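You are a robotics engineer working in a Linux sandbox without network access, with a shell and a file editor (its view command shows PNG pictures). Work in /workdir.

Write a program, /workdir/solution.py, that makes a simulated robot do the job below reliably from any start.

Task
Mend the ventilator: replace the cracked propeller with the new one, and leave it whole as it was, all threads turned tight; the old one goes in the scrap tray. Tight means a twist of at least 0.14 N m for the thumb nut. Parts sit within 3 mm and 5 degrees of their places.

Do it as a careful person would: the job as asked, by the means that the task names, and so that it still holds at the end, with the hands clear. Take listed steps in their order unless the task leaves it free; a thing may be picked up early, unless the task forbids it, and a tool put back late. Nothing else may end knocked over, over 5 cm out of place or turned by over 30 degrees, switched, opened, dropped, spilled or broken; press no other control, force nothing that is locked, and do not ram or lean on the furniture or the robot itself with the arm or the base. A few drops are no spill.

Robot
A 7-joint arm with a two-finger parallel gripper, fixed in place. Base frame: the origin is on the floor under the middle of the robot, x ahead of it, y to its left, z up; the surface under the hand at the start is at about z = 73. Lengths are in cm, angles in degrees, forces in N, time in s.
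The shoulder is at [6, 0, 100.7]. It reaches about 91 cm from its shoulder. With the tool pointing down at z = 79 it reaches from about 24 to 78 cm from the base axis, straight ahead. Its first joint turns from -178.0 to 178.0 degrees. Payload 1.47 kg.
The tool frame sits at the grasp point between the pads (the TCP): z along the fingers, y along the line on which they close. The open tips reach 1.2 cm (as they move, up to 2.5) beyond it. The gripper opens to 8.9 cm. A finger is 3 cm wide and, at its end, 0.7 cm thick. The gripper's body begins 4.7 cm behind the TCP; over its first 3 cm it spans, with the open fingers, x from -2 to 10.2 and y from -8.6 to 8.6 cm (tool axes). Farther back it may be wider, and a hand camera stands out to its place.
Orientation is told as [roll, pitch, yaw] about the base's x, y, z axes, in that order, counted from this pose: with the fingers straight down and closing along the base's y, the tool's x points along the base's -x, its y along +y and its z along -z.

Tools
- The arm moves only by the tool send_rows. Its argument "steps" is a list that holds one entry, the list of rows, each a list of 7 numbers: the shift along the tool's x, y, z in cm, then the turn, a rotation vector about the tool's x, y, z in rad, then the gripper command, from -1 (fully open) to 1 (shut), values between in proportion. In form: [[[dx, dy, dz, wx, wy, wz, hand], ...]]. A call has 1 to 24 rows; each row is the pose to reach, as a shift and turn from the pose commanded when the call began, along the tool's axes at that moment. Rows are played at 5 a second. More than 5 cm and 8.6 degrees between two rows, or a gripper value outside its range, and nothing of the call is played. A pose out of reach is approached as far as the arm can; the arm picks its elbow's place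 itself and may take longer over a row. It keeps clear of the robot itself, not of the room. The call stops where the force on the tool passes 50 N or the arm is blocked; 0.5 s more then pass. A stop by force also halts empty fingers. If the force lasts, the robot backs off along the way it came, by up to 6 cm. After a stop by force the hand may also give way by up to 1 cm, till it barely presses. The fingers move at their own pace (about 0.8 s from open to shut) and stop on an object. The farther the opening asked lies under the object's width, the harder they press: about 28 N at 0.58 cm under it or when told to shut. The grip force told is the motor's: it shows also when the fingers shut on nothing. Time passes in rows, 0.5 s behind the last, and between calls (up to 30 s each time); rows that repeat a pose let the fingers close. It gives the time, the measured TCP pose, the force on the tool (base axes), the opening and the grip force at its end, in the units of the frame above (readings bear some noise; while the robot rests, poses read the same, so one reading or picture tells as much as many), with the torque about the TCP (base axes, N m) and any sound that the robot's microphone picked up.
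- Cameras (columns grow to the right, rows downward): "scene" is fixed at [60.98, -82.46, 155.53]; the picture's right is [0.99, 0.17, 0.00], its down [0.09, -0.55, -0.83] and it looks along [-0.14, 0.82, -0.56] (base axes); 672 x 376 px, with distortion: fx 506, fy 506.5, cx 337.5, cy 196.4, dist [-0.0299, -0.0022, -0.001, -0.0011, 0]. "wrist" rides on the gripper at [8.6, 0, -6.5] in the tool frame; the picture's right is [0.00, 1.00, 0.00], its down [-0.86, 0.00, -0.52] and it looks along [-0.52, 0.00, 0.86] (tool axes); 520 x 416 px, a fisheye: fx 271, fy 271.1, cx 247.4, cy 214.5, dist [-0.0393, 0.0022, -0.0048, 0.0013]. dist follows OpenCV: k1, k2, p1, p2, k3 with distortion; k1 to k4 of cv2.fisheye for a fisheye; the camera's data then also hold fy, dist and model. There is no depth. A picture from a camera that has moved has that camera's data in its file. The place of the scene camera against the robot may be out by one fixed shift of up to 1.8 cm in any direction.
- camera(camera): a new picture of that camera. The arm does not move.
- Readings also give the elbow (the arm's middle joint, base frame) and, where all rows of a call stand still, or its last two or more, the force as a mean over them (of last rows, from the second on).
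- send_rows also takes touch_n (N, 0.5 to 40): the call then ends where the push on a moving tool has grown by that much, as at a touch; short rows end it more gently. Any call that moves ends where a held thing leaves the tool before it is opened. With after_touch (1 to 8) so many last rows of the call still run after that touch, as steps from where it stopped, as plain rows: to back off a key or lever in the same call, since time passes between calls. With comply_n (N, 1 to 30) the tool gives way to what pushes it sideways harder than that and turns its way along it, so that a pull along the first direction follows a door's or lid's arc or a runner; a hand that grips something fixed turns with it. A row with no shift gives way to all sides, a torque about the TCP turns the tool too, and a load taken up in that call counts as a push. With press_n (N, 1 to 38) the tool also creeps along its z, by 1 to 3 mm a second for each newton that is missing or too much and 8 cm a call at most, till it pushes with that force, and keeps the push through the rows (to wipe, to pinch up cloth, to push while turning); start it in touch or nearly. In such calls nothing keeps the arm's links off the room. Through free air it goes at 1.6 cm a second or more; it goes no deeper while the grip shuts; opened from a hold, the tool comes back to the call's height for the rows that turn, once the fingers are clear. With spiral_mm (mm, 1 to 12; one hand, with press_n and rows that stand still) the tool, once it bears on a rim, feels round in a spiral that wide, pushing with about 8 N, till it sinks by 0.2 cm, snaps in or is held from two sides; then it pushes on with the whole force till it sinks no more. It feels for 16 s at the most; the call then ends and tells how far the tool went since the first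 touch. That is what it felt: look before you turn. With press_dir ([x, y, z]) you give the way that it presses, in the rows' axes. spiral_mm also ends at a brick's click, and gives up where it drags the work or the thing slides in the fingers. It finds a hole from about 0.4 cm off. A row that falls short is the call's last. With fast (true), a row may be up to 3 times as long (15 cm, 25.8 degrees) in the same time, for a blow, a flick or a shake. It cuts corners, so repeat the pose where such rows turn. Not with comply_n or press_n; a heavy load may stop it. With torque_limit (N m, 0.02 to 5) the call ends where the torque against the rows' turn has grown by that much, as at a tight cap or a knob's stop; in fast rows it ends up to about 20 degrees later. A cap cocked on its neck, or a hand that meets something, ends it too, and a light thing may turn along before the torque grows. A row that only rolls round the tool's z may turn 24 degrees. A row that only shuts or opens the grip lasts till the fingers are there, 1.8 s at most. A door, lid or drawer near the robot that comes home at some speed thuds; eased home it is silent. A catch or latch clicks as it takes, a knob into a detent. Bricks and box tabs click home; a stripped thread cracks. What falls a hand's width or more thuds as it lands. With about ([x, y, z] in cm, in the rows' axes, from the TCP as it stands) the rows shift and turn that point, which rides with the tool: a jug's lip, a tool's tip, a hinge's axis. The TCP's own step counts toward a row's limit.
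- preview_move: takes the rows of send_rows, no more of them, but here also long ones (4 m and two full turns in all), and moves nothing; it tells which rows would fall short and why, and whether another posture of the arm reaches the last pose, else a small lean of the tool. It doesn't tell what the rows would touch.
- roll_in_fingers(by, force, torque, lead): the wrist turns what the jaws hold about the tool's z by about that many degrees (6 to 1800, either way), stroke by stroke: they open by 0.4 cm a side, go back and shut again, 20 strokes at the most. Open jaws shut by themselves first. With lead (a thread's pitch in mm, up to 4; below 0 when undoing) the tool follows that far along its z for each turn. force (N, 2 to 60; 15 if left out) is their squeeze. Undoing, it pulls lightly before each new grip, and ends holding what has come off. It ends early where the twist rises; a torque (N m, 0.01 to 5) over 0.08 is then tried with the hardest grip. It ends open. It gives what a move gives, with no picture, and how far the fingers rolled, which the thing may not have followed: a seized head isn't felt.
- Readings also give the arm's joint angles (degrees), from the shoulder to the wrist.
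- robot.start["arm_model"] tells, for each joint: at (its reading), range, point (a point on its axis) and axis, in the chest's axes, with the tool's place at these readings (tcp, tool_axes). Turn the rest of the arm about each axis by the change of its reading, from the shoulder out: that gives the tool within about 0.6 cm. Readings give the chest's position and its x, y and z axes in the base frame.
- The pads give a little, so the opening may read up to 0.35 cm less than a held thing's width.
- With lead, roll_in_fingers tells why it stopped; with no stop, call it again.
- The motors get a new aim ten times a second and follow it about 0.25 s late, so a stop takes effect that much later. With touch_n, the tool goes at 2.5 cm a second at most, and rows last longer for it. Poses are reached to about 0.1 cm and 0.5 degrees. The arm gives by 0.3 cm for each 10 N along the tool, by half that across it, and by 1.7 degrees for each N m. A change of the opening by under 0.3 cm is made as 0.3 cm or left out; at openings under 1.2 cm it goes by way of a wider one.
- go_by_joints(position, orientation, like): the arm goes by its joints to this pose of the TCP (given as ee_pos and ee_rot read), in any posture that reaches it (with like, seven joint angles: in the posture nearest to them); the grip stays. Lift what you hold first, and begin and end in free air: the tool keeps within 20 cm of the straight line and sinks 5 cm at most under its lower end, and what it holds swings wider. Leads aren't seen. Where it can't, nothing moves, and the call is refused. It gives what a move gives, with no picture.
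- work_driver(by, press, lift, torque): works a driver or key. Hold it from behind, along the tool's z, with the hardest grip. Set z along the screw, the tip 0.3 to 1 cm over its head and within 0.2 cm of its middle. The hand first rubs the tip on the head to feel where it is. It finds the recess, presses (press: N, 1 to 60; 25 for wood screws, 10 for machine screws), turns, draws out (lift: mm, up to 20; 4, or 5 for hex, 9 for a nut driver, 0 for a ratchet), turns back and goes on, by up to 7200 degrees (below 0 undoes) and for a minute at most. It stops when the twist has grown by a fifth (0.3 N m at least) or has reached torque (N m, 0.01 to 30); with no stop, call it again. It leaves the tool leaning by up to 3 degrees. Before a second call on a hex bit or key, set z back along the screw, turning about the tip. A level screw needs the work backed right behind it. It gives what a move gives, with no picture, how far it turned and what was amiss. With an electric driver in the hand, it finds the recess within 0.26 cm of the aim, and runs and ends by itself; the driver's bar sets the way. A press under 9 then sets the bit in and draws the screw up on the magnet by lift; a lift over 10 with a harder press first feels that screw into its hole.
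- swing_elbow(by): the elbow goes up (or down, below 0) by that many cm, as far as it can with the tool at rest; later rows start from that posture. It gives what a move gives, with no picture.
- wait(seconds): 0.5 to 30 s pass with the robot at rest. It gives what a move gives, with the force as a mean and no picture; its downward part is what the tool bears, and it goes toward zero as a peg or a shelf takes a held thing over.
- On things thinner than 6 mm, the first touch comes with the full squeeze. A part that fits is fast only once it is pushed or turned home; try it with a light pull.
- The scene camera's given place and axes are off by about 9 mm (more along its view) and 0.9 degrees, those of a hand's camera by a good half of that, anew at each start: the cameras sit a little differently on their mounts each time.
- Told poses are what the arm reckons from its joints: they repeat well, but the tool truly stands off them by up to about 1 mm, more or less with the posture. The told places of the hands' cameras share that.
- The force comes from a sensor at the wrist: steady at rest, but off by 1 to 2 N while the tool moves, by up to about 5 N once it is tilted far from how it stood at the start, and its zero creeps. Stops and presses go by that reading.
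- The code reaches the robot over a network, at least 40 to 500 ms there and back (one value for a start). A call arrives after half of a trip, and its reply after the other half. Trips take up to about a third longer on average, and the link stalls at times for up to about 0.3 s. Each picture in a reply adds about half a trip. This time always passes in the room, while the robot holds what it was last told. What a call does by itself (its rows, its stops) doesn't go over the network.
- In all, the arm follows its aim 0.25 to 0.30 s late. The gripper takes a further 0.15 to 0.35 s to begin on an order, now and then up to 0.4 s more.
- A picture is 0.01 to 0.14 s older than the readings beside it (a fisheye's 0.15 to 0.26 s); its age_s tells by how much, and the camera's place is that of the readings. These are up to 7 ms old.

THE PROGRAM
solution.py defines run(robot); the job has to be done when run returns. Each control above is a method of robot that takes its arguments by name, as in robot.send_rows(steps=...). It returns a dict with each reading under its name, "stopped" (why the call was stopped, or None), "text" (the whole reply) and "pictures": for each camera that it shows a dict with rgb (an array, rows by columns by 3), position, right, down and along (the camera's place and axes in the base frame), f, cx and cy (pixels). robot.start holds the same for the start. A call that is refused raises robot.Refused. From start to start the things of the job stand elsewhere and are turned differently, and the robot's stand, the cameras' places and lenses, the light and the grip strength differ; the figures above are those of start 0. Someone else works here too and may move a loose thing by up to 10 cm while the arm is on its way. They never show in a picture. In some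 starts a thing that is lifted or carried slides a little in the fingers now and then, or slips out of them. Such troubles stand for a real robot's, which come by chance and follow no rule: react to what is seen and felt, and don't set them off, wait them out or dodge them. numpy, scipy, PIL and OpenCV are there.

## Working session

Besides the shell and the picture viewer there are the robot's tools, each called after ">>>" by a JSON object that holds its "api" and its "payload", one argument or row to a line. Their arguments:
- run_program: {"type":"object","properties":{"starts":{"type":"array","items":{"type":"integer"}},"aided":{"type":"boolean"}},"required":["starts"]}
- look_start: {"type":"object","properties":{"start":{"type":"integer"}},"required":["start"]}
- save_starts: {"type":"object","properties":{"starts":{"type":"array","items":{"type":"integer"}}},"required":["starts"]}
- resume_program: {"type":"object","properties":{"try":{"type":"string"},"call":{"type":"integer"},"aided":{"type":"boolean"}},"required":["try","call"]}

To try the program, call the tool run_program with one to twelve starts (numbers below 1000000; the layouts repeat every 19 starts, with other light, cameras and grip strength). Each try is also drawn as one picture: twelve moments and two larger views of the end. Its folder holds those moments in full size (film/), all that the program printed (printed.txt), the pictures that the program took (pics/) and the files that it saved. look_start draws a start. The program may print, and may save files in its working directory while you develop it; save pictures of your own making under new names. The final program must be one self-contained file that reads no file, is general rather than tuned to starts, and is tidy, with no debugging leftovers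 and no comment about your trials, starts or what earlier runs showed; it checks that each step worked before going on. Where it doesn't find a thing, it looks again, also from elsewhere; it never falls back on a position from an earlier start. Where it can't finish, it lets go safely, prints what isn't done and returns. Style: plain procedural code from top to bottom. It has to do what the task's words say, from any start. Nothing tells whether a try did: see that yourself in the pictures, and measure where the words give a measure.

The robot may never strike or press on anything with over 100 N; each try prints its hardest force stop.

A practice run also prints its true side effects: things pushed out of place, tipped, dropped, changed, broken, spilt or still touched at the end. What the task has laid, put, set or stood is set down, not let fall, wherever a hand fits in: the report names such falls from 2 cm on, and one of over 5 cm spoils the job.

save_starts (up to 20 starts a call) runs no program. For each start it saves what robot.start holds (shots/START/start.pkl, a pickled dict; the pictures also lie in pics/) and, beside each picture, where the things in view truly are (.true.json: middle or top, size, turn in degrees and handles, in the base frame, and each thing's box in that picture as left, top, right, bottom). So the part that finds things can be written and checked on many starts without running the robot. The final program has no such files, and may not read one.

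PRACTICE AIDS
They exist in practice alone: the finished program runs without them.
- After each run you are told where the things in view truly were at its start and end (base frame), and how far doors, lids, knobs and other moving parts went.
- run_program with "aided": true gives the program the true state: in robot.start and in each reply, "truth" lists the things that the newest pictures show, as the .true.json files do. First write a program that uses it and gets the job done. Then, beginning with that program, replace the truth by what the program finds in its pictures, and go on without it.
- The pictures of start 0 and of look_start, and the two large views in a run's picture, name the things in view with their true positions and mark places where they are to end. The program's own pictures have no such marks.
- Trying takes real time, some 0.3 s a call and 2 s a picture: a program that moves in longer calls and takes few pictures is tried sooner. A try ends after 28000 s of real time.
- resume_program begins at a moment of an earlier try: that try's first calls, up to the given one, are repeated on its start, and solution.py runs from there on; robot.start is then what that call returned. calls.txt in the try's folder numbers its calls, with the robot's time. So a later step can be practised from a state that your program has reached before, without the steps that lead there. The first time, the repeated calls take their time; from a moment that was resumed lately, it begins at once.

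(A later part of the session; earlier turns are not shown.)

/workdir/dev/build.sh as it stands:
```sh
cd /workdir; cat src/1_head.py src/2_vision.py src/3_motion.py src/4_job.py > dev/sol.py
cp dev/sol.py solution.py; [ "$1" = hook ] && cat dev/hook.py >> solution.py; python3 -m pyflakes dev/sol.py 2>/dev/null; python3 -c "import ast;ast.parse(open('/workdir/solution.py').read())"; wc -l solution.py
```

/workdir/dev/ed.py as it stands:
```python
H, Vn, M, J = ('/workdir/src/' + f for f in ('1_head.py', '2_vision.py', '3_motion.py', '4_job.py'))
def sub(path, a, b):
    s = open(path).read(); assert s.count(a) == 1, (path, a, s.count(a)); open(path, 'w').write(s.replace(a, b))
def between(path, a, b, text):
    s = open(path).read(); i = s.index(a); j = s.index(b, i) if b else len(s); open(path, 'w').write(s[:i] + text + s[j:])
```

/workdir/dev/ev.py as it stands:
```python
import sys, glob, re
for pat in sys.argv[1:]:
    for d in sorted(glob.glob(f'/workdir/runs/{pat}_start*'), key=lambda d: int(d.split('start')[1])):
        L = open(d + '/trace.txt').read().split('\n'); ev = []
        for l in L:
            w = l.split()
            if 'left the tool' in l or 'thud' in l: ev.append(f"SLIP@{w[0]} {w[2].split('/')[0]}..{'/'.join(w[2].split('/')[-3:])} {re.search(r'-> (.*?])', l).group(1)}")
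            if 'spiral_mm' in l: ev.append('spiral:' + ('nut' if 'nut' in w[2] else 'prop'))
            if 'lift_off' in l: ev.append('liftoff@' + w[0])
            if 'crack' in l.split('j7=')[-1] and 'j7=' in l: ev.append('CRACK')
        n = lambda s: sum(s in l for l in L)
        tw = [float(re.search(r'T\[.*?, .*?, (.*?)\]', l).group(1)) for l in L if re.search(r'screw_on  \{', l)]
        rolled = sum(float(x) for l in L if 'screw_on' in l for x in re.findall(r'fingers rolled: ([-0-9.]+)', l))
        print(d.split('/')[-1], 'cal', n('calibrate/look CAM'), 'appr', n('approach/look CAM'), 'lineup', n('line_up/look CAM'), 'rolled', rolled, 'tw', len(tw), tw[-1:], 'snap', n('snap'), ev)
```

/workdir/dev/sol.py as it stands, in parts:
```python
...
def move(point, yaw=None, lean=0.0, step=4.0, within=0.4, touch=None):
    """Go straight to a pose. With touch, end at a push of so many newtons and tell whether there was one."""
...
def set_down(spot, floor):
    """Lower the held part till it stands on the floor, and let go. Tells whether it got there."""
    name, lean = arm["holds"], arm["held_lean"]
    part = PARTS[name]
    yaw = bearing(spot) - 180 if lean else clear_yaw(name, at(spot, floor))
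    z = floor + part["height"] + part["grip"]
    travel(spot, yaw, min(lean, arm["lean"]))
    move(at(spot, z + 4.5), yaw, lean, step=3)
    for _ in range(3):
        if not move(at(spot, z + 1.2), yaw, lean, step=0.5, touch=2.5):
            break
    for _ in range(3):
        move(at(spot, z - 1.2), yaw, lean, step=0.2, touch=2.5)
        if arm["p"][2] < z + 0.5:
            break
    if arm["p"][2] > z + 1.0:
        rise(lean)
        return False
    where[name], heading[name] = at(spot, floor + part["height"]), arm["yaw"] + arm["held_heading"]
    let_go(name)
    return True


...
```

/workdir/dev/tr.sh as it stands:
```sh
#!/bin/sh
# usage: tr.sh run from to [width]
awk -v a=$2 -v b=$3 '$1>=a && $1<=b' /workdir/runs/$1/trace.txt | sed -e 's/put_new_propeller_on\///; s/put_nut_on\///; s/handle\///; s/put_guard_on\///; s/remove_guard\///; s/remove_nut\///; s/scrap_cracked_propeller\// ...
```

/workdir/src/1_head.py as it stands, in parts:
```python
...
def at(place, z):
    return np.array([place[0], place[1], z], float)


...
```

```bash
cd /workdir; grep -v wait runs/033_start57/trace.txt | awk '$1>=140 && $1<=172' | sed 's/ventilator.*thumb/thumb/; s/; wire.*//; s/; crack.*//' | cut -c1-230; grep -h "squeeze" runs/03[123]*/trace.txt | grep -o ' g[0-9.]* ' | tr '\n' ' '
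```

```text
140 t745.7 _test/handle/take/approach/set_fingers/stay  {'n': 1, 'd': [0.0, 0.0, 0.0]} -> [66.53, -15.3, 94.04] [-0.2, 0.0, -165.5] F[0.29, 0.33, 0.32] T[-0.02, 0.03, -0.01] g4.76 e118 j7=-6.9 
141 t749.2 _test/handle/take/approach/travel/move  {'n': 13, 'd': [-0.03, -0.03, 0.04]} -> [66.53, -15.29, 94.04] [0.2, 0.0, -75.3] F[0.2, 0.2, 0.3] T[-0.01, 0.03, -0.02] g4.76 e116 j7=-92.9 
143 _test/handle/take/approach/locate/search/look CAM thumb [67.6, -15.0, 74.5] -83.0 90
144 t756.6 _test/handle/take/approach/travel/move  {'n': 21, 'd': [-0.07, 0.65, 0.04]} -> [67.13, -15.21, 93.93] [0.3, 0.0, 124.7] F[0.0, 0.5, 0.0] T[-0.05, 0.01, 0.0] g4.76 e119 j7=59.2 
145 t760.5 _test/handle/take/approach/travel/move  {'n': 15, 'd': [0.22, -0.46, -0.07]} -> [67.64, -15.09, 94.06] [0.2, 0.0, 10.2] F[0.0, 0.6, 0.5] T[-0.08, 0.0, -0.02] g4.76 e121 j7=166.9 
146 t766.1 _test/handle/take/approach/move  {'touch_n': 8, 'n': 23, 'd': [0.01, -0.08, 11.0]} -> [67.67, -15.21, 83.03] [-0.3, 0.1, 9.8] F[0.2, 0.5, 0.2] T[-0.06, 0.03, -0.02] g4.76 e119 j7=170.0 
147 t767.5 _test/handle/take/approach/move  {'touch_n': 8, 'n': 2, 'd': [0.02, 0.08, 0.08]} -> [67.68, -15.11, 82.94] [0.2, 0.0, 10.3] F[0.0, 0.3, 0.4] T[-0.03, 0.0, -0.02] g4.76 e118 j7=169.3 
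149 _test/handle/take/approach/look CAM thumb [67.6, -15.0, 74.5] -83.0 90
150 t772.5 _test/handle/take/approach/move  {'touch_n': 8, 'n': 10, 'd': [0.03, 0.07, 4.2]} -> [67.62, -15.07, 78.76] [-0.3, 0.1, 9.8] F[0.5, 0.0, 0.6] T[0.01, 0.08, -0.01] g4.76 e117 j7=170.7 
152 _test/handle/take/approach/look CAM thumb [67.6, -15.0, 74.5] -83.0 90
153 t776.9 _test/handle/take/approach/move  {'touch_n': 3, 'n': 7, 'd': [-0.04, 0.05, 2.82]} -> [67.64, -15.02, 75.95] [0.2, -0.3, 10.3] F[0.3, 0.2, 0.3] T[-0.02, 0.04, -0.01] g4.76 e116 j7=170.3 
155 _test/handle/take/approach/look CAM thumb [67.6, -15.0, 74.5] -83.0 90
156 t780.7 _test/handle/take/squeeze/set_fingers/stay  {'n': 1, 'd': [0.0, 0.0, 0.0]} -> [67.63, -15.02, 75.97] [0.2, -0.3, 10.3] F[0.18, 0.33, 0.35] T[-0.02, 0.0, -0.02] g3.0 e116 j7=170.4 
157 t782.5 _test/handle/take/move  {'touch_n': 6, 'n': 4, 'd': [-0.01, 0.01, -1.48]} -> [67.62, -15.0, 77.39] [0.2, 0.1, 10.3] F[0.3, 0.4, 0.0] T[-0.06, 0.04, -0.02] g3.0 e116 j7=169.9 
158 t785.0 _test/handle/take/rise/move  {'n': 8, 'd': [0.03, 0.06, -16.61]} -> [67.65, -14.9, 94.04] [-0.3, 0.1, 10.3] F[0.1, 0.5, 0.3] T[-0.05, 0.0, -0.02] g3.0 e121 j7=167.0 
159 t790.0 _test/handle/park/set_down/travel/move  {'n': 20, 'd': [1.2, -0.14, 0.04]} -> [66.5, -15.28, 94.0] [-0.2, 0.2, 165.5] F[0.5, 0.6, 0.1] T[-0.07, 0.06, -0.02] g3.0 e119 j7=20.9 
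160 t792.6 _test/handle/park/set_down/move  {'n': 9, 'd': [-0.06, 0.03, 13.55]} -> [66.56, -15.27, 80.53] [0.2, 65.1, 166.2] F[2.0, 0.2, 1.1] T[0.03, 0.28, -0.13] g2.07 e116 j7=126.8 stopped in row 9: the held thing left the tool;
161 t794.4 _test/handle/let_go/set_fingers/stay  {'n': 1, 'd': [0.0, 0.0, 0.0]} -> [66.58, -15.31, 80.54] [0.2, 65.1, 166.1] F[1.34, 0.83, 0.83] T[-0.02, 0.24, -0.2] g4.76 e116 j7=126.8 
162 t796.2 _test/handle/let_go/move  {'n': 4, 'd': [2.27, 0.0, -1.05]} -> [66.6, -15.23, 83.06] [0.2, 65.1, 166.1] F[1.4, 0.1, 0.7] T[0.01, 0.2, -0.1] g4.76 e117 j7=126.1 
163 t799.1 _test/handle/let_go/rise/move  {'n': 9, 'd': [9.92, 0.02, -4.61]} -> [66.57, -15.25, 94.0] [0.0, 0.0, 166.2] F[0.5, 0.4, 0.6] T[-0.05, 0.07, -0.02] g4.76 e120 j7=18.4 
164 t800.3 _test/handle/take/approach/set_fingers/stay  {'n': 1, 'd': [0.0, 0.0, 0.0]} -> [66.57, -15.3, 93.98] [0.1, 0.0, 166.1] F[0.36, 0.46, 0.27] T[-0.05, 0.05, -0.02] g4.76 e120 j7=18.5 
165 t804.4 _test/handle/take/approach/travel/move  {'n': 16, 'd': [-0.02, -0.03, -0.02]} -> [66.53, -15.25, 94.04] [0.2, 0.0, -75.2] F[0.3, 0.6, 0.7] T[-0.07, 0.03, -0.02] g4.76 e117 j7=-93.8 
167 _test/handle/take/approach/locate/search/look CAM thumb [57.2, -1.8, 74.0] 45.0 0
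168 t809.0 take/approach/locate/search/travel/move  {'n': 7, 'd': [-0.02, 0.03, 0.05]} -> [66.62, -15.25, 93.9] [0.0, 0.2, -33.8] F[0.0, 0.4, -0.1] T[-0.05, -0.01, -0.01] g4.76 e116 j7=-133.6 
170 _test/handle/take/approach/locate/search/look CAM thumb [57.2, -1.8, 74.0] 45.0 0
171 t816.3 take/approach/locate/search/travel/move  {'n': 21, 'd': [0.03, -0.03, -0.07]} -> [66.54, -15.25, 94.03] [0.0, -0.1, 166.0] F[0.5, 0.4, 0.3] T[-0.06, 0.06, -0.02] g4.76 e120 j7=18.5 
172 t818.1 take/approach/locate/search/travel/move  {'n': 4, 'd': [0.02, 0.01, 0.03]} -> [66.52, -15.3, 93.97] [0.0, -0.2, 145.9] F[0.1, 0.4, 0.0] T[-0.04, 0.01, -0.01] g4.76 e120 j7=37.6 
 g2.95   g2.95   g2.95   g2.95   g2.99   g2.95   g2.95   g2.95   g2.95   g2.92   g2.96   g2.92   g2.96   g2.96   g3.0   g2.92   g2.96   g2.96   g2.96   g2.96   g3.0   g3.08   g2.96   g2.96   g3.0   g2.96   g2.96   g2.96  
```

```bash
cd /workdir/dev; python3 - <<'E'
from ed import *
sub(J,'    move(at(spot, z + 4.5), yaw, lean, step=3)\n','    move(at(spot, z + 4.5), yaw, lean, step=0.7 if lean else 3)\n')
E
cd /workdir; sh dev/build.sh hook
```

```text
1111 solution.py
```

>>> {"api": "run_program", "payload": {
  "starts": [62,63,64,65,66,67,68,69,70,71,72,73],
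  "aided": true
}}

```text
start 62: the program ran to its end; ended at 785 s after 247 calls; force stops 0; side effects: none; picture: runs/034_start62/film.png
truly, at the start (base frame, cm): ventilator middle [58.1, 41.6, 79.6], turned -47.0 degrees; new propeller middle [66.8, 8.7, 74.6], turned -34.0 degrees; thumb nut middle [58.1, 41.6, 86.1], turned -47.0 degrees; wire guard middle [58.1, 41.6, 87.5], turned -47.0 degrees; cracked propeller middle [58.1, 41.6, 83.4], turned -47.0 degrees; scrap top [28.5, 47.6, 73.4], turned -31.0 degrees; scrap tray middle [28.5, 47.6, 74.2], turned -31.0 degrees
truly, at the end (base frame, cm): ventilator middle [58.1, 41.6, 79.6], turned -47.0 degrees; new propeller middle [58.1, 41.6, 83.4], turned -56.0 degrees; thumb nut middle [58.1, 41.6, 86.1], turned 14.0 degrees; wire guard middle [58.1, 41.6, 87.5], turned -47.0 degrees; cracked propeller middle [28.4, 47.6, 75.0], turned 40.0 degrees; scrap top [28.5, 47.6, 73.4], turned -31.0 degrees; scrap tray middle [28.5, 47.6, 74.2], turned -31.0 degrees
The ventilator is mended.

start 63: the program ran to its end; ended at 737 s after 254 calls; force stops 0; side effects: none; picture: runs/034_start63/film.png
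truly, at the start (base frame, cm): ventilator middle [52.8, 39.4, 79.6], turned -41.0 degrees; new propeller middle [67.0, 20.1, 74.6], turned -141.0 degrees; thumb nut middle [52.8, 39.4, 86.1], turned -41.0 degrees; wire guard middle [52.8, 39.4, 87.5], turned -41.0 degrees; cracked propeller middle [52.8, 39.4, 83.4], turned -41.0 degrees; scrap top [30.5, 59.9, 73.4], turned -55.0 degrees; scrap tray middle [30.5, 59.9, 74.2], turned -55.0 degrees
truly, at the end (base frame, cm): ventilator middle [52.8, 39.4, 79.6], turned -41.0 degrees; new propeller middle [52.8, 39.4, 83.4], turned -137.0 degrees; thumb nut middle [52.8, 39.4, 86.1], turned 9.0 degrees; wire guard middle [52.8, 39.4, 87.5], turned -41.0 degrees; cracked propeller middle [30.6, 60.1, 75.0], turned 41.0 degrees; scrap top [30.5, 59.9, 73.4], turned -55.0 degrees
The ventilator is mended.

start 64: the program ran to its end; ended at 337 s after 97 calls; force stops 0; side effects: none; picture: runs/034_start64/film.png
truly, at the start (base frame, cm): ventilator middle [46.3, 33.2, 79.6], turned -46.0 degrees; new propeller middle [55.4, 7.8, 74.6], turned -171.0 degrees; thumb nut middle [46.3, 33.2, 86.1], turned -46.0 degrees; wire guard middle [46.3, 33.2, 87.5], turned -46.0 degrees; cracked propeller middle [46.3, 33.2, 83.4], turned -46.0 degrees; scrap top [25.7, 47.9, 73.4], turned -23.0 degrees; scrap tray middle [25.7, 47.9, 74.2], turned -23.0 degrees
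truly, at the end (base frame, cm): ventilator middle [46.2, 33.2, 79.6], turned -46.0 degrees; new propeller middle [55.4, 7.8, 74.6], turned -171.0 degrees; thumb nut middle [40.6, 10.4, 74.0], turned -38.0 degrees; wire guard middle [68.1, -8.6, 75.2], turned -66.0 degrees; cracked propeller middle [46.2, 33.2, 83.4], turned -46.0 degrees; scrap top [25.7, 47.9, 73.4], turned -23.0 degrees; scrap tray middle [25.7, 47.9, 74.2], turned -23.0 degrees
Stopped: the arm does not get where it has to. Not done: scrap the cracked propeller, fit the new propeller, screw the nut on tight, snap the guard on

start 65: the program ran to its end; ended at 769 s after 251 calls; force stops 0; side effects: none; picture: runs/034_start65/film.png
truly, at the start (base frame, cm): ventilator middle [55.9, 41.4, 79.6], turned -43.0 degrees; new propeller middle [69.3, 18.6, 74.6], turned -164.0 degrees; thumb nut middle [55.9, 41.4, 86.1], turned -43.0 degrees; wire guard middle [55.9, 41.4, 87.5], turned -43.0 degrees; cracked propeller middle [55.9, 41.4, 83.4], turned -43.0 degrees; scrap top [32.1, 53.1, 73.4], turned -58.0 degrees; scrap tray middle [32.1, 53.1, 74.2], turned -58.0 degrees
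truly, at the end (base frame, cm): ventilator middle [55.8, 41.4, 79.6], turned -43.0 degrees; new propeller middle [55.8, 41.4, 83.4], turned 129.0 degrees; thumb nut middle [55.8, 41.4, 86.1], turned -160.0 degrees; wire guard middle [55.8, 41.4, 87.5], turned -42.0 degrees; cracked propeller middle [32.1, 53.2, 75.0], turned 35.0 degrees; scrap top [32.1, 53.1, 73.4], turned -58.0 degrees; scrap tray middle [32.1, 53.1, 74.2], turned -58.0 degrees
The ventilator is mended.

start 66: the program ran to its end; ended at 718 s after 246 calls; force stops 0; side effects: none; picture: runs/034_start66/film.png
truly, at the start (base frame, cm): ventilator middle [46.9, 45.2, 79.6], turned -57.0 degrees; new propeller middle [66.4, 21.3, 74.6], turned -170.0 degrees; thumb nut middle [46.9, 45.2, 86.1], turned -57.0 degrees; wire guard middle [46.9, 45.2, 87.5], turned -57.0 degrees; cracked propeller middle [46.9, 45.2, 83.4], turned -57.0 degrees; scrap top [17.6, 57.9, 73.4], turned -67.0 degrees; scrap tray middle [17.6, 57.9, 74.2], turned -67.0 degrees
truly, at the end (base frame, cm): ventilator middle [46.9, 45.2, 79.6], turned -57.0 degrees; new propeller middle [46.8, 45.2, 83.4], turned -157.0 degrees; thumb nut middle [46.9, 45.2, 86.1], turned 4.0 degrees; wire guard middle [46.9, 45.2, 87.5], turned -58.0 degrees; cracked propeller middle [17.6, 57.9, 75.0], turned -35.0 degrees; scrap top [17.6, 57.9, 73.4], turned -67.0 degrees
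The ventilator is mended.

start 67: the program ran to its end; ended at 693 s after 245 calls; force stops 0; side effects: none; picture: runs/034_start67/film.png
truly, at the start (base frame, cm): ventilator middle [45.2, 29.0, 79.6], turned -48.0 degrees; new propeller middle [64.5, 12.4, 74.6], turned 80.0 degrees; thumb nut middle [45.2, 29.0, 86.1], turned -48.0 degrees; wire guard middle [45.2, 29.0, 87.5], turned -48.0 degrees; cracked propeller middle [45.2, 29.0, 83.4], turned -48.0 degrees; scrap top [23.3, 44.7, 73.4], turned -27.0 degrees
truly, at the end (base frame, cm): ventilator middle [45.2, 29.0, 79.6], turned -48.0 degrees; new propeller middle [45.1, 29.0, 83.4], turned 30.0 degrees; thumb nut middle [45.2, 29.0, 86.1], turned 15.0 degrees; wire guard middle [45.2, 29.0, 87.5], turned -48.0 degrees; cracked propeller middle [23.2, 44.8, 75.0], turned 42.0 degrees; scrap top [23.3, 44.7, 73.4], turned -27.0 degrees; scrap tray middle [23.3, 44.7, 74.2], turned -27.0 degrees
The ventilator is mended.

start 68: the program ran to its end; ended at 723 s after 248 calls; force stops 0; side effects: none; picture: runs/034_start68/film.png
truly, at the start (base frame, cm): ventilator middle [44.5, 49.6, 79.6], turned -46.0 degrees; new propeller middle [69.0, 28.2, 74.6], turned 47.0 degrees; thumb nut middle [44.5, 49.6, 86.1], turned -46.0 degrees; wire guard middle [44.5, 49.6, 87.5], turned -46.0 degrees; cracked propeller middle [44.5, 49.6, 83.4], turned -46.0 degrees; scrap top [23.0, 67.3, 73.4], turned -15.0 degrees; scrap tray middle [23.0, 67.3, 74.2], turned -15.0 degrees
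truly, at the end (base frame, cm): ventilator middle [44.5, 49.6, 79.6], turned -46.0 degrees; new propeller middle [44.5, 49.6, 83.4], turned 127.0 degrees; thumb nut middle [44.5, 49.6, 86.1], turned -172.0 degrees; wire guard middle [44.5, 49.6, 87.5], turned -46.0 degrees; cracked propeller middle [22.9, 67.5, 75.0], turned 49.0 degrees; scrap top [23.0, 67.3, 73.4], turned -15.0 degrees
The ventilator is mended.

start 69: the program ran to its end; ended at 754 s after 256 calls; force stops 0; side effects: none; picture: runs/034_start69/film.png
truly, at the start (base frame, cm): ventilator middle [44.2, 35.0, 79.6], turned -40.0 degrees; new propeller middle [60.1, 13.1, 74.6], turned 92.0 degrees; thumb nut middle [44.2, 35.0, 86.1], turned -40.0 degrees; wire guard middle [44.2, 35.0, 87.5], turned -40.0 degrees; cracked propeller middle [44.2, 35.0, 83.4], turned -40.0 degrees; scrap top [25.5, 52.1, 73.4], turned -47.0 degrees; scrap tray middle [25.5, 52.1, 74.2], turned -47.0 degrees
truly, at the end (base frame, cm): ventilator middle [44.2, 34.9, 79.6], turned -40.0 degrees; new propeller middle [44.1, 34.9, 83.4], turned 42.0 degrees; thumb nut middle [44.2, 34.9, 86.1], turned 42.0 degrees; wire guard middle [44.2, 34.9, 87.5], turned -40.0 degrees; cracked propeller middle [25.4, 52.1, 75.0], turned 45.0 degrees; scrap top [25.5, 52.1, 73.4], turned -47.0 degrees; scrap tray middle [25.5, 52.1, 74.2], turned -47.0 degrees
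The ventilator is mended.

start 70: the program ran to its end; ended at 754 s after 270 calls; force stops 0; side effects: none; picture: runs/034_start70/film.png
truly, at the start (base frame, cm): ventilator middle [41.8, 44.5, 79.6], turned -43.0 degrees; new propeller middle [59.4, 26.8, 74.6], turned 75.0 degrees; thumb nut middle [41.8, 44.5, 86.1], turned -43.0 degrees; wire guard middle [41.8, 44.5, 87.5], turned -43.0 degrees; cracked propeller middle [41.8, 44.5, 83.4], turned -43.0 degrees; scrap top [24.4, 64.1, 73.4], turned -66.0 degrees
truly, at the end (base frame, cm): ventilator middle [41.8, 44.5, 79.6], turned -43.0 degrees; new propeller middle [41.7, 44.5, 83.4], turned 41.0 degrees; thumb nut middle [41.8, 44.5, 86.1], turned -157.0 degrees; wire guard middle [41.8, 44.5, 87.5], turned -43.0 degrees; cracked propeller middle [24.4, 64.2, 75.0], turned 48.0 degrees; scrap top [24.4, 64.1, 73.4], turned -66.0 degrees
The ventilator is mended.

start 71: the program ran to its end; ended at 721 s after 253 calls; force stops 0; side effects: none; picture: runs/034_start71/film.png
truly, at the start (base frame, cm): ventilator middle [46.6, 31.3, 79.6], turned -24.0 degrees; new propeller middle [68.4, 6.8, 74.6], turned -139.0 degrees; thumb nut middle [46.6, 31.3, 86.1], turned -24.0 degrees; wire guard middle [46.6, 31.3, 87.5], turned -24.0 degrees; cracked propeller middle [46.6, 31.3, 83.4], turned -24.0 degrees; scrap top [29.1, 54.5, 73.4], turned -49.0 degrees; scrap tray middle [29.1, 54.5, 74.2], turned -49.0 degrees
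truly, at the end (base frame, cm): ventilator middle [46.6, 31.3, 79.6], turned -24.0 degrees; new propeller middle [46.6, 31.3, 83.4], turned -119.0 degrees; thumb nut middle [46.6, 31.3, 86.1], turned -133.0 degrees; wire guard middle [46.6, 31.3, 87.5], turned -26.0 degrees; cracked propeller middle [29.1, 54.6, 75.0], turned 39.0 degrees; scrap top [29.1, 54.5, 73.4], turned -49.0 degrees
The ventilator is mended.

start 72: the program ran to its end; ended at 1253 s after 323 calls; force stops 0; side effects: none; picture: runs/034_start72/film.png
truly, at the start (base frame, cm): ventilator middle [43.9, 36.0, 79.6], turned -46.0 degrees; new propeller middle [55.3, 11.1, 74.6], turned -117.0 degrees; thumb nut middle [43.9, 36.0, 86.1], turned -46.0 degrees; wire guard middle [43.9, 36.0, 87.5], turned -46.0 degrees; cracked propeller middle [43.9, 36.0, 83.4], turned -46.0 degrees; scrap top [21.9, 46.7, 73.4], turned -48.0 degrees
truly, at the end (base frame, cm): ventilator middle [43.9, 36.0, 79.6], turned -46.0 degrees; new propeller middle [43.9, 35.9, 83.4], turned 165.0 degrees; thumb nut middle [40.9, 39.7, 80.0], turned 34.0 degrees; wire guard middle [66.0, -6.4, 75.2], turned -67.0 degrees; cracked propeller middle [21.9, 46.7, 75.0], turned 43.0 degrees; scrap top [21.9, 46.7, 73.4], turned -48.0 degrees; scrap tray middle [21.9, 46.7, 74.2], turned -48.0 degrees
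Stopped: the nut is not to be found. Not done: screw the nut on tight, snap the guard on

start 73: the program ran to its end; ended at 679 s after 244 calls; force stops 0; side effects: none; picture: runs/034_start73/film.png
truly, at the start (base frame, cm): ventilator middle [38.5, 39.5, 79.6], turned -57.0 degrees; new propeller middle [52.3, 19.0, 74.6], turned 126.0 degrees; thumb nut middle [38.5, 39.5, 86.1], turned -57.0 degrees; wire guard middle [38.5, 39.5, 87.5], turned -57.0 degrees; cracked propeller middle [38.5, 39.5, 83.4], turned -57.0 degrees; scrap top [22.9, 61.0, 73.4], turned -46.0 degrees
truly, at the end (base frame, cm): ventilator middle [38.5, 39.5, 79.6], turned -57.0 degrees; new propeller middle [38.4, 39.5, 83.4], turned 117.0 degrees; thumb nut middle [38.5, 39.5, 86.1], turned 8.0 degrees; wire guard middle [38.5, 39.5, 87.5], turned -57.0 degrees; cracked propeller middle [22.7, 61.1, 75.0], turned -41.0 degrees; scrap top [22.9, 61.0, 73.4], turned -46.0 degrees
The ventilator is mended.
```

```bash
cd /workdir; sh dev/tr.sh 034_start64 84 100 260; echo; python3 dev/ev.py 034; grep -v wait runs/034_start72/trace.txt | awk '$1>=186' | sed 's/ventilator.*thumb/thumb/; s/; wire.*//; s/; crack.*//; s/put_nut_on\/handle\///' | cut -c1-240 | head -70
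```

```text
84 t315.5 park/set_down/travel/move  {'n': 9, 'd': [-14.03, -18.84, 0.05]} -> [40.5, 10.48, 93.97] [0.0, -0.4, -45.3] F[-0.2, 0.1, 0.1] T[-0.02, -0.03, -0.02] g2.96 e118 j7=-74.8 
85 t317.5 step/park/set_down/move  {'n': 6, 'd': [0.09, 0.01, 13.52]} -> [40.44, 10.54, 80.41] [0.1, 0.1, -44.7] F[-0.5, 0.2, 0.4] T[-0.03, -0.08, -0.01] g2.96 e116 j7=-70.1 
86 t319.8 step/park/set_down/move  {'touch_n': 2.5, 'n': 8, 'd': [-0.09, 0.0, 3.26]} -> [40.56, 10.45, 77.22] [0.2, 0.1, -44.8] F[-0.2, 0.0, 0.3] T[0.01, -0.02, -0.02] g2.96 e116 j7=-68.4 
87 t322.5 step/park/set_down/move  {'touch_n': 2.5, 'n': 14, 'd': [0.06, -0.02, 2.47]} -> [40.59, 10.45, 75.87] [0.1, 0.1, -45.3] F[-0.3, 0.3, 0.8] T[-0.04, -0.02, -0.01] g2.96 e115 j7=-67.0 stopped in row 9: TOUCH
88 t323.9 park/set_down/let_go/set_fingers/stay  {'n': 1, 'd': [0.0, 0.0, 0.0]} -> [40.59, 10.45, 75.87] [0.1, 0.1, -45.3] F[-0.18, 0.3, 0.58] T[-0.03, -0.03, -0.01] g4.76 e115 j7=-67.0 
89 t325.4 park/set_down/let_go/move  {'n': 4, 'd': [0.0, 0.0, -2.5]} -> [40.54, 10.47, 78.43] [-0.3, 0.2, -45.3] F[-0.4, 0.5, 0.4] T[-0.07, -0.05, -0.02] g4.76 e116 j7=-69.0 
90 t327.8 park/set_down/let_go/rise/move  {'n': 8, 'd': [0.05, -0.08, -15.57]} -> [40.47, 10.48, 93.93] [0.0, 0.1, -45.2] F[-0.2, -0.1, 0.6] T[0.02, -0.04, -0.01] g4.76 e118 j7=-75.6 
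91 t330.6 step/locate_tray/search/travel/move  {'n': 10, 'd': [34.81, 15.47, -0.01]} -> [27.04, 46.06, 93.91] [0.1, -0.3, -45.3] F[-0.1, 0.0, 0.5] T[0.01, -0.03, -0.01] g4.76 e122 j7=-38.5 
92 t331.8 step/locate_tray/search/look wait {'seconds': 0.5} -> [27.04, 46.06, 93.92] [0.1, -0.4, -45.2] F[-0.26, 0.09, 0.53] T[0.0, -0.03, -0.01] g4.76 e122 j7=-38.6 
93 step/locate_tray/search/look CAM ventilator [46.2, 33.2, 79.6] -46.0 0; new [55.4, 7.8, 74.6] -171.0 0; thumb [40.6, 10.4, 74.0] -38.0 0; wire [68.1, -8.6, 75.2] -66.0 0; cracked [46.2, 33.2, 83.4] -46.0 0; scrap [25.7, 47.9, 74.2] -23.0 0; ventilator [63.3
94 t333.1 step/locate_tray/search/travel/move  {'n': 2, 'd': [2.25, 0.4, -0.1]} -> [27.04, 46.06, 93.91] [0.1, -0.4, -45.2] F[-0.3, 0.1, 0.6] T[0.01, -0.04, 0.0] g4.76 e122 j7=-38.6 out of reach, approached as far as the arm can: row 1 (row 1: joint 1 at its e
95 t334.1 step/locate_tray/search/travel/move  {'n': 2, 'd': [2.25, 0.4, -0.11]} -> [27.12, 46.14, 93.91] [0.3, 0.0, -45.8] F[-0.2, 0.2, 0.4] T[-0.04, -0.03, -0.02] g4.76 e122 j7=-38.2 out of reach, approached as far as the arm can: row 1 (row 1: joint 1 at it
96 t335.0 step/locate_tray/search/travel/move  {'n': 2, 'd': [2.25, 0.26, -0.09]} -> [27.11, 46.25, 94.01] [0.3, 0.0, -45.7] F[-0.2, 0.1, 0.5] T[-0.01, -0.04, -0.01] g4.76 e122 j7=-38.2 out of reach, approached as far as the arm can: row 1 (row 1: joint 1 at i
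97 t337.0 withdraw/move  {'n': 6, 'd': [-3.2, -8.17, -15.03]} -> [23.39, 38.15, 108.95] [0.3, 0.1, -24.7] F[-0.4, 0.3, 0.5] T[-0.03, -0.05, -0.02] g4.76 e124 j7=-57.6 

034_start62 cal 10 appr 9 lineup 6 rolled 2161.0 tw 3 [0.33] snap 1 []
034_start63 cal 10 appr 9 lineup 6 rolled 2170.0 tw 9 [0.42] snap 1 []
034_start64 cal 10 appr 0 lineup 0 rolled 0 tw 0 [] snap 0 []
034_start65 cal 10 appr 9 lineup 6 rolled 2161.0 tw 2 [0.31] snap 1 []
034_start66 cal 10 appr 9 lineup 6 rolled 2161.0 tw 2 [0.21] snap 1 []
034_start67 cal 10 appr 9 lineup 6 rolled 2161.0 tw 2 [0.4] snap 1 []
034_start68 cal 10 appr 9 lineup 6 rolled 2161.0 tw 3 [0.23] snap 1 []
034_start69 cal 10 appr 11 lineup 6 rolled 2113.0 tw 2 [0.25] snap 1 []
034_start70 cal 10 appr 11 lineup 7 rolled 2161.0 tw 11 [0.22] snap 1 []
034_start71 cal 10 appr 9 lineup 6 rolled 2161.0 tw 2 [0.22] snap 1 ['spiral:prop']
034_start72 cal 10 appr 6 lineup 10 rolled 5040.0 tw 0 [] snap 0 ['spiral:prop', 'liftoff@164', 'liftoff@181', 'spiral:prop']
034_start73 cal 10 appr 9 lineup 6 rolled 2160.0 tw 1 [0.24] snap 1 []
186 t547.5 put_new_propeller_on/handle/fit_propeller/slide_on_shaft/line_up/move  {'n': 3, 'd': [0.29, 0.05, 2.07]} -> [43.37, 36.22, 91.88] [-0.2, -0.1, -86.2] F[0.4, -0.6, -0.6] T[0.1, 0.05, 0.02] g4.07 e128 j7=-59.7 
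187 t549.0 put_new_propeller_on/handle/fit_propeller/slide_on_shaft/line_up/move  {'n': 2, 'd': [0.08, 0.05, -0.03]} -> [43.46, 36.35, 91.9] [-0.2, -0.1, -85.7] F[0.2, -0.3, -0.8] T[0.08, 0.0, 0.01] g4.07 e128 j7=-60.3 
189 step/put_new_propeller_on/handle/fit_propeller/slide_on_shaft/line_up/look CAM thumb [38.0, 12.9, 74.0] -42.0 0
190 t554.5 put_new_propeller_on/handle/fit_propeller/slide_on_shaft/lower_on/move  {'touch_n': 2.5, 'n': 23, 'd': [-0.02, -0.03, 5.5]} -> [43.43, 36.41, 90.58] [-0.2, -0.1, -85.7] F[0.0, -0.8, 0.1] T[0.1, -0.01, 0.01] g4.07 e127 j7=-61.5 st
191 t557.2 step/put_new_propeller_on/handle/fit_propeller/slide_on_shaft/stay  {'press_n': 5, 'comply_n': 2, 'n': 8, 'd': [0.0, 0.0, 0.0]} -> [43.48, 36.39, 90.58] [-0.2, -0.1, -85.7] F[-0.75, -1.3, 4.18] T[0.06, 0.08, 0.0] g4.07 e127 j7=-6
192 t566.0 step/put_new_propeller_on/handle/fit_propeller/slide_on_shaft/stay  {'press_n': 7, 'spiral_mm': 4, 'n': 5, 'd': [0.0, 0.0, 0.0]} -> [43.71, 35.92, 86.08] [1.4, 2.0, -85.5] F[0.18, -1.42, 3.13] T[0.11, 0.06, 0.03] g4.07 e127 j7=-6
193 t568.8 step/put_new_propeller_on/handle/fit_propeller/slide_on_shaft/stay  {'press_n': 5, 'comply_n': 2, 'n': 8, 'd': [0.0, 0.0, 0.0]} -> [43.74, 35.92, 86.08] [1.3, 2.1, -85.6] F[-1.24, -1.96, 4.31] T[0.07, 0.2, 0.04] g4.07 e127 j7=-65
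194 t571.5 put_new_propeller_on/handle/fit_propeller/slide_on_shaft/ease_off/stay  {'press_n': 1, 'comply_n': 2, 'n': 8, 'd': [0.0, 0.0, 0.0]} -> [43.68, 35.91, 86.08] [1.4, 2.0, -85.6] F[0.55, -0.57, 0.8] T[0.1, 0.07, 0.03] g4.07 e127 j7=-
195 t573.2 put_new_propeller_on/handle/fit_propeller/let_go/set_fingers/stay  {'n': 1, 'd': [0.0, 0.0, 0.0]} -> [43.69, 35.91, 86.08] [1.4, 2.0, -85.6] F[0.5, -0.5, 0.01] T[0.06, 0.09, 0.03] g5.59 e127 j7=-64.8 
196 t575.1 step/put_new_propeller_on/handle/fit_propeller/let_go/move  {'n': 4, 'd': [0.09, 0.06, -2.5]} -> [43.66, 35.87, 88.57] [0.3, 2.2, -85.6] F[0.1, -0.7, -0.1] T[0.12, -0.01, 0.01] g5.59 e127 j7=-63.7 
197 t577.0 put_new_propeller_on/handle/fit_propeller/let_go/rise/move  {'n': 4, 'd': [0.21, 0.03, -5.43]} -> [43.68, 35.85, 94.03] [-0.1, -0.1, -85.7] F[0.4, -0.8, -0.5] T[0.13, 0.04, 0.01] g5.59 e128 j7=-59.0 
199 step/put_new_propeller_on/handle/fit_propeller/locate_housing/search/look CAM thumb [38.0, 12.9, 74.0] -42.0 0
201 step/put_new_propeller_on/handle/fit_propeller/locate/search/look CAM thumb [38.0, 12.9, 74.0] -42.0 0
202 t583.6 take/approach/set_fingers/stay  {'n': 1, 'd': [0.0, 0.0, 0.0]} -> [43.69, 35.86, 94.01] [-0.1, -0.2, -85.7] F[0.56, -0.65, -0.37] T[0.11, 0.07, 0.01] g4.79 e128 j7=-59.1 
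203 t586.0 take/approach/travel/move  {'n': 7, 'd': [-22.57, -7.25, 0.1]} -> [38.18, 12.85, 94.02] [0.2, 0.1, -39.9] F[0.6, -0.6, -0.2] T[0.11, 0.07, 0.02] g4.79 e127 j7=-95.7 
205 take/approach/locate/search/look CAM thumb [38.0, 12.9, 74.0] -42.0 0
206 t590.1 take/approach/travel/move  {'n': 2, 'd': [0.09, -0.25, 0.02]} -> [37.96, 12.76, 94.02] [0.1, 0.0, -40.0] F[0.8, -0.4, -0.2] T[0.07, 0.1, 0.02] g4.79 e127 j7=-95.4 
207 t595.9 step/take/approach/move  {'touch_n': 8, 'n': 23, 'd': [-0.03, -0.06, 11.0]} -> [37.88, 12.63, 82.98] [-0.2, 0.1, -39.9] F[0.2, -0.5, -0.2] T[0.09, 0.01, 0.02] g4.79 e129 j7=-98.7 
208 t597.3 step/take/approach/move  {'touch_n': 8, 'n': 2, 'd': [-0.0, 0.11, 0.03]} -> [38.02, 12.76, 83.01] [-0.2, 0.1, -39.9] F[0.3, -1.0, -0.3] T[0.17, 0.02, 0.01] g4.79 e129 j7=-98.8 
210 step/take/approach/look CAM thumb [38.0, 12.9, 74.0] -42.0 0
211 t602.9 step/take/approach/move  {'touch_n': 8, 'n': 10, 'd': [-0.03, -0.03, 4.25]} -> [37.95, 12.67, 78.68] [-0.2, 0.1, -39.9] F[0.5, -0.7, 0.0] T[0.13, 0.06, 0.01] g4.79 e130 j7=-107.3 
213 step/take/approach/look CAM thumb [38.0, 12.9, 74.0] -42.0 0
214 t607.6 step/take/approach/move  {'touch_n': 3, 'n': 7, 'd': [-0.02, 0.06, 2.74]} -> [38.07, 12.72, 75.98] [0.1, -0.1, -40.3] F[0.3, -0.6, -0.2] T[0.11, 0.02, 0.02] g4.79 e129 j7=-133.5 
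216 step/take/approach/look CAM thumb [38.0, 12.9, 74.0] -42.0 0
217 t611.9 take/squeeze/set_fingers/stay  {'n': 1, 'd': [0.0, 0.0, 0.0]} -> [38.06, 12.73, 75.99] [0.1, 0.0, -40.3] F[0.44, -0.76, 0.11] T[0.11, 0.05, 0.01] g3.0 e129 j7=-133.4 
218 t613.7 step/take/move  {'touch_n': 6, 'n': 4, 'd': [0.0, 0.0, -1.46]} -> [38.02, 12.72, 77.4] [0.1, -0.1, -40.3] F[0.5, -0.7, -0.2] T[0.13, 0.06, 0.02] g3.0 e130 j7=-121.3 
219 t616.5 step/take/rise/move  {'n': 8, 'd': [-0.03, 0.03, -16.6]} -> [37.98, 12.71, 94.06] [0.0, -0.1, -40.3] F[0.5, -0.6, -0.3] T[0.12, 0.06, 0.01] g3.0 e127 j7=-94.1 
220 t619.6 handle/fit_nut/slide_on_shaft/line_up/travel/move  {'n': 10, 'd': [10.86, 21.62, 0.04]} -> [43.69, 36.21, 93.92] [0.1, 0.1, 14.1] F[0.4, -1.0, -0.5] T[0.16, 0.04, 0.02] g3.0 e127 j7=-163.9 
222 step/fit_nut/slide_on_shaft/line_up/look CAM thumb [43.6, 36.2, 92.1] 13.0 0
223 t624.1 fit_nut/slide_on_shaft/line_up/move  {'n': 4, 'd': [0.12, 0.01, 3.39]} -> [43.56, 36.18, 90.56] [0.2, 0.1, 14.0] F[0.3, -0.6, -0.1] T[0.09, 0.04, 0.03] g3.0 e127 j7=-166.1 
225 step/fit_nut/slide_on_shaft/line_up/look CAM thumb [43.4, 36.1, 88.7] 13.0 1
226 t629.3 fit_nut/slide_on_shaft/lower_on/move  {'touch_n': 2.5, 'n': 10, 'd': [-0.07, 0.04, 2.13]} -> [43.63, 36.3, 89.19] [0.2, 0.1, 13.6] F[0.4, -0.9, 0.6] T[0.12, 0.06, 0.02] g3.0 e126 j7=-166.3 stopped in row 8: the force on the tool 
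227 t632.0 step/fit_nut/slide_on_shaft/stay  {'press_n': 5, 'comply_n': 2, 'n': 8, 'd': [0.0, 0.0, 0.0]} -> [43.65, 36.3, 89.19] [0.3, 0.0, 13.6] F[-0.76, -1.31, 4.64] T[0.08, 0.09, 0.02] g3.0 e126 j7=-166.3 
228 t634.8 fit_nut/slide_on_shaft/ease_off/stay  {'press_n': 1, 'comply_n': 2, 'n': 8, 'd': [0.0, 0.0, 0.0]} -> [43.61, 36.22, 89.18] [0.2, 0.0, 13.6] F[0.21, -0.56, 1.78] T[0.06, 0.02, 0.01] g3.0 e126 j7=-166.2 
229 t636.5 step/fit_nut/set_fingers/stay  {'n': 1, 'd': [0.0, 0.0, 0.0]} -> [43.61, 36.21, 89.08] [0.2, 0.0, 13.6] F[0.32, -0.56, 0.72] T[0.11, 0.04, 0.02] g4.41 e126 j7=-166.2 
230 t638.2 fit_nut/screw_on/roll/move  {'n': 3, 'd': [-0.07, -0.0, 0.38]} -> [43.69, 36.24, 88.75] [0.2, 0.0, 13.6] F[0.5, -0.8, 0.0] T[0.12, 0.06, 0.02] g4.41 e126 j7=-166.5 
231 t683.4 step/fit_nut/screw_on/roll roll_in_fingers {'by': 720, 'force': 25, 'lead': 1.25, 'torque': 0.25} -> [43.76, 35.91, 88.9] [0.1, -0.1, -166.7] F[0.28, -0.57, -0.2] T[0.09, 0.06, 0.01] g4.52 e128 j7=25.4 fingers rolled: 720.0 | str
232 t685.0 fit_nut/screw_on/roll/move  {'n': 3, 'd': [-0.01, -0.32, 0.45]} -> [43.66, 36.2, 88.44] [0.1, -0.1, -166.7] F[0.3, -0.5, -0.2] T[0.08, 0.03, 0.02] g4.52 e127 j7=25.6 
233 t739.4 step/fit_nut/screw_on/roll roll_in_fingers {'by': 720, 'force': 25, 'lead': 1.25, 'torque': 0.25} -> [43.73, 35.97, 88.37] [-0.2, 0.3, -167.3] F[0.66, -1.12, -0.17] T[0.17, 0.05, 0.02] g4.48 e128 j7=26.0 fingers rolled: 720.0 | s
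234 t741.0 fit_nut/screw_on/roll/move  {'n': 3, 'd': [0.01, -0.26, 0.17]} -> [43.68, 36.2, 88.16] [0.2, -0.3, -167.3] F[0.5, -1.0, -0.1] T[0.16, 0.05, 0.01] g4.48 e127 j7=26.1 
235 t795.7 step/fit_nut/screw_on/roll roll_in_fingers {'by': 720, 'force': 25, 'lead': 1.25, 'torque': 0.25} -> [43.67, 36.02, 88.17] [0.7, 0.2, -167.6] F[0.59, -0.99, -0.46] T[0.14, 0.09, 0.01] g4.48 e127 j7=27.1 fingers rolled: 720.0 | st
236 t797.4 fit_nut/screw_on/roll/move  {'n': 3, 'd': [0.05, -0.2, 0.22]} -> [43.67, 36.26, 87.94] [0.1, -0.2, -167.6] F[0.5, -1.3, -0.5] T[0.2, 0.05, 0.01] g4.48 e127 j7=26.5 
237 t851.4 step/fit_nut/screw_on/roll roll_in_fingers {'by': 720, 'force': 25, 'lead': 1.25, 'torque': 0.25} -> [43.72, 35.98, 87.98] [0.0, -0.1, -168.2] F[0.46, -1.01, -0.51] T[0.18, 0.06, 0.02] g4.45 e127 j7=26.6 fingers rolled: 720.0 | s
238 t852.8 fit_nut/screw_on/roll/move  {'n': 2, 'd': [0.01, -0.25, 0.03]} -> [43.65, 36.2, 87.99] [0.0, -0.1, -168.2] F[0.3, -1.0, -0.5] T[0.15, 0.04, 0.03] g4.45 e127 j7=26.9 
239 t907.7 step/fit_nut/screw_on/roll roll_in_fingers {'by': 720, 'force': 25, 'lead': 1.25, 'torque': 0.25} -> [43.72, 35.96, 87.92] [-0.4, 0.5, -169.0] F[0.49, -1.17, -0.33] T[0.19, 0.05, 0.02] g4.45 e127 j7=27.0 fingers rolled: 720.0 | s
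240 t909.3 fit_nut/screw_on/roll/move  {'n': 2, 'd': [0.01, -0.27, -0.03]} -> [43.69, 36.25, 88.03] [0.0, -0.1, -169.0] F[0.2, -1.4, -0.5] T[0.22, 0.02, 0.02] g4.45 e127 j7=27.1 
241 t964.0 step/fit_nut/screw_on/roll roll_in_fingers {'by': 720, 'force': 25, 'lead': 1.25, 'torque': 0.25} -> [43.83, 35.9, 88.02] [-0.4, -0.3, -169.3] F[0.56, -1.12, -0.43] T[0.22, 0.04, 0.03] g4.45 e127 j7=26.6 fingers rolled: 720.0 | s
242 t965.7 fit_nut/screw_on/roll/move  {'n': 3, 'd': [-0.09, -0.35, 0.07]} -> [43.61, 36.2, 87.9] [-0.3, 0.2, -169.4] F[0.6, -1.0, -0.7] T[0.16, 0.06, 0.03] g4.45 e127 j7=27.4 
243 t1019.9 step/fit_nut/screw_on/roll roll_in_fingers {'by': 720, 'force': 25, 'lead': 1.25, 'torque': 0.25} -> [43.65, 35.91, 87.93] [-0.3, 0.4, -170.0] F[0.68, -1.23, -0.59] T[0.19, 0.04, 0.03] g4.37 e128 j7=27.7 fingers rolled: 720.0 | 
244 t1021.6 fit_nut/let_go/set_fingers/stay  {'n': 1, 'd': [0.0, 0.0, 0.0]} -> [43.65, 35.91, 87.93] [-0.3, 0.4, -170.0] F[0.7, -1.24, -0.57] T[0.22, 0.03, 0.03] g4.75 e128 j7=27.7 
245 t1023.4 step/fit_nut/let_go/move  {'n': 4, 'd': [0.02, -0.01, -2.5]} -> [43.64, 35.97, 90.42] [0.2, 0.4, -170.0] F[0.5, -1.5, -0.9] T[0.23, 0.03, 0.03] g4.75 e128 j7=29.1 
246 t1025.1 fit_nut/let_go/rise/move  {'n': 3, 'd': [0.02, 0.01, -3.58]} -> [43.7, 35.95, 93.96] [0.0, 0.0, -170.0] F[0.5, -1.3, -0.5] T[0.21, 0.04, 0.03] g4.75 e128 j7=29.6 
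248 step/fit_nut/locate_housing/search/look CAM thumb [43.9, 35.9, 86.0] 47.0 0
250 step/fit_nut/locate/search/look CAM thumb [43.9, 35.9, 86.0] 47.0 0
251 t1031.2 take/approach/set_fingers/stay  {'n': 1, 'd': [0.0, 0.0, 0.0]} -> [43.7, 35.95, 93.94] [0.0, 0.0, -170.0] F[0.59, -1.34, -0.76] T[0.25, 0.03, 0.02] g4.75 e128 j7=29.6 
252 t1035.8 take/approach/travel/move  {'n': 17, 'd': [-0.02, 0.02, -0.06]} -> [43.68, 35.87, 94.0] [0.1, 0.1, -44.8] F[0.8, -1.4, -0.5] T[0.23, 0.08, 0.02] g4.75 e128 j7=-93.2 
254 take/approach/locate_housing/search/look CAM thumb [43.9, 35.9, 86.0] 47.0 0
256 take/approach/locate/search/look CAM thumb [43.9, 35.9, 86.0] 47.0 0
257 t1042.1 take/approach/travel/move  {'n': 2, 'd': [0.33, 0.01, -0.01]} -> [43.46, 36.19, 94.12] [0.1, 0.1, -44.9] F[0.6, -1.3, -0.8] T[0.21, 0.05, 0.03] g4.75 e128 j7=-92.7 
258 t1044.9 step/take/approach/move  {'touch_n': 8, 'n': 8, 'd': [-0.06, -0.07, 3.37]} -> [43.43, 36.05, 90.68] [0.1, 0.1, -44.9] F[0.7, -1.5, -0.8] T[0.25, 0.08, 0.03] g4.75 e128 j7=-93.0 
259 t1047.4 step/take/approach/move  {'touch_n': 3, 'n': 7, 'd': [0.02, 0.05, 2.73]} -> [43.45, 36.12, 88.0] [-0.3, -0.2, -44.9] F[1.0, -1.4, -0.5] T[0.24, 0.12, 0.03] g4.75 e128 j7=-93.7 
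260 t1048.9 take/unscrew/roll/move  {'n': 2, 'd': [-0.01, -0.01, 0.05]} -> [43.44, 36.09, 87.91] [0.1, 0.1, -45.4] F[1.0, -1.5, -0.6] T[0.24, 0.12, 0.03] g4.75 e128 j7=-93.6 
261 t1114.0 step/take/unscrew/roll roll_in_fingers {'by': -720, 'force': 25, 'lead': -1.25, 'torque': 0.45} -> [43.71, 35.97, 88.51] [0.0, 0.5, -44.6] F[0.92, -1.5, -0.95] T[0.25, 0.07, 0.03] g4.48 e128 j7=-88.2 fingers rolled: -720.0 | str
262 t1115.7 take/unscrew/roll/move  {'n': 3, 'd': [0.28, -0.08, 0.31]} -> [43.44, 36.09, 88.16] [0.0, -0.2, -44.7] F[1.0, -1.5, -0.7] T[0.24, 0.11, 0.04] g4.48 e128 j7=-87.0 
263 t1135.4 step/take/unscrew/roll roll_in_fingers {'by': -720, 'force': 25, 'lead': -1.25, 'torque': 0.45} -> [43.7, 35.98, 88.85] [0.3, -0.1, 25.2] F[0.7, -1.5, -1.2] T[0.24, 0.08, 0.04] g3.0 e128 j7=-154.5 fingers rolled: -250.0 | stroke
264 t1136.6 take/squeeze/set_fingers/stay  {'n': 1, 'd': [0.0, 0.0, 0.0]} -> [43.69, 35.97, 88.83] [0.3, -0.1, 25.2] F[0.93, -1.4, -1.19] T[0.22, 0.12, 0.04] g3.0 e128 j7=-154.5 
265 t1138.3 step/take/move  {'touch_n': 6, 'n': 3, 'd': [-0.0, 0.0, -0.62]} -> [43.69, 35.99, 89.37] [-0.1, 0.0, 25.2] F[0.9, -1.3, -1.2] T[0.21, 0.1, 0.04] g3.0 e128 j7=-154.3 
266 t1140.0 step/take/rise/move  {'n': 3, 'd': [0.0, -0.01, -4.63]} -> [43.69, 35.99, 94.04] [-0.1, 0.1, 25.2] F[0.8, -1.5, -0.9] T[0.25, 0.08, 0.03] g3.0 e128 j7=-156.0 
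267 t1141.7 handle/fit_nut/slide_on_shaft/line_up/travel/move  {'n': 3, 'd': [0.17, 0.21, 0.04]} -> [43.44, 36.09, 94.0] [0.1, -0.1, 14.4] F[1.2, -1.5, -1.1] T[0.25, 0.13, 0.03] g3.0 e128 j7=-145.4 
269 step/fit_nut/slide_on_shaft/line_up/look CAM thumb [43.6, 36.1, 92.6] -76.0 0
```

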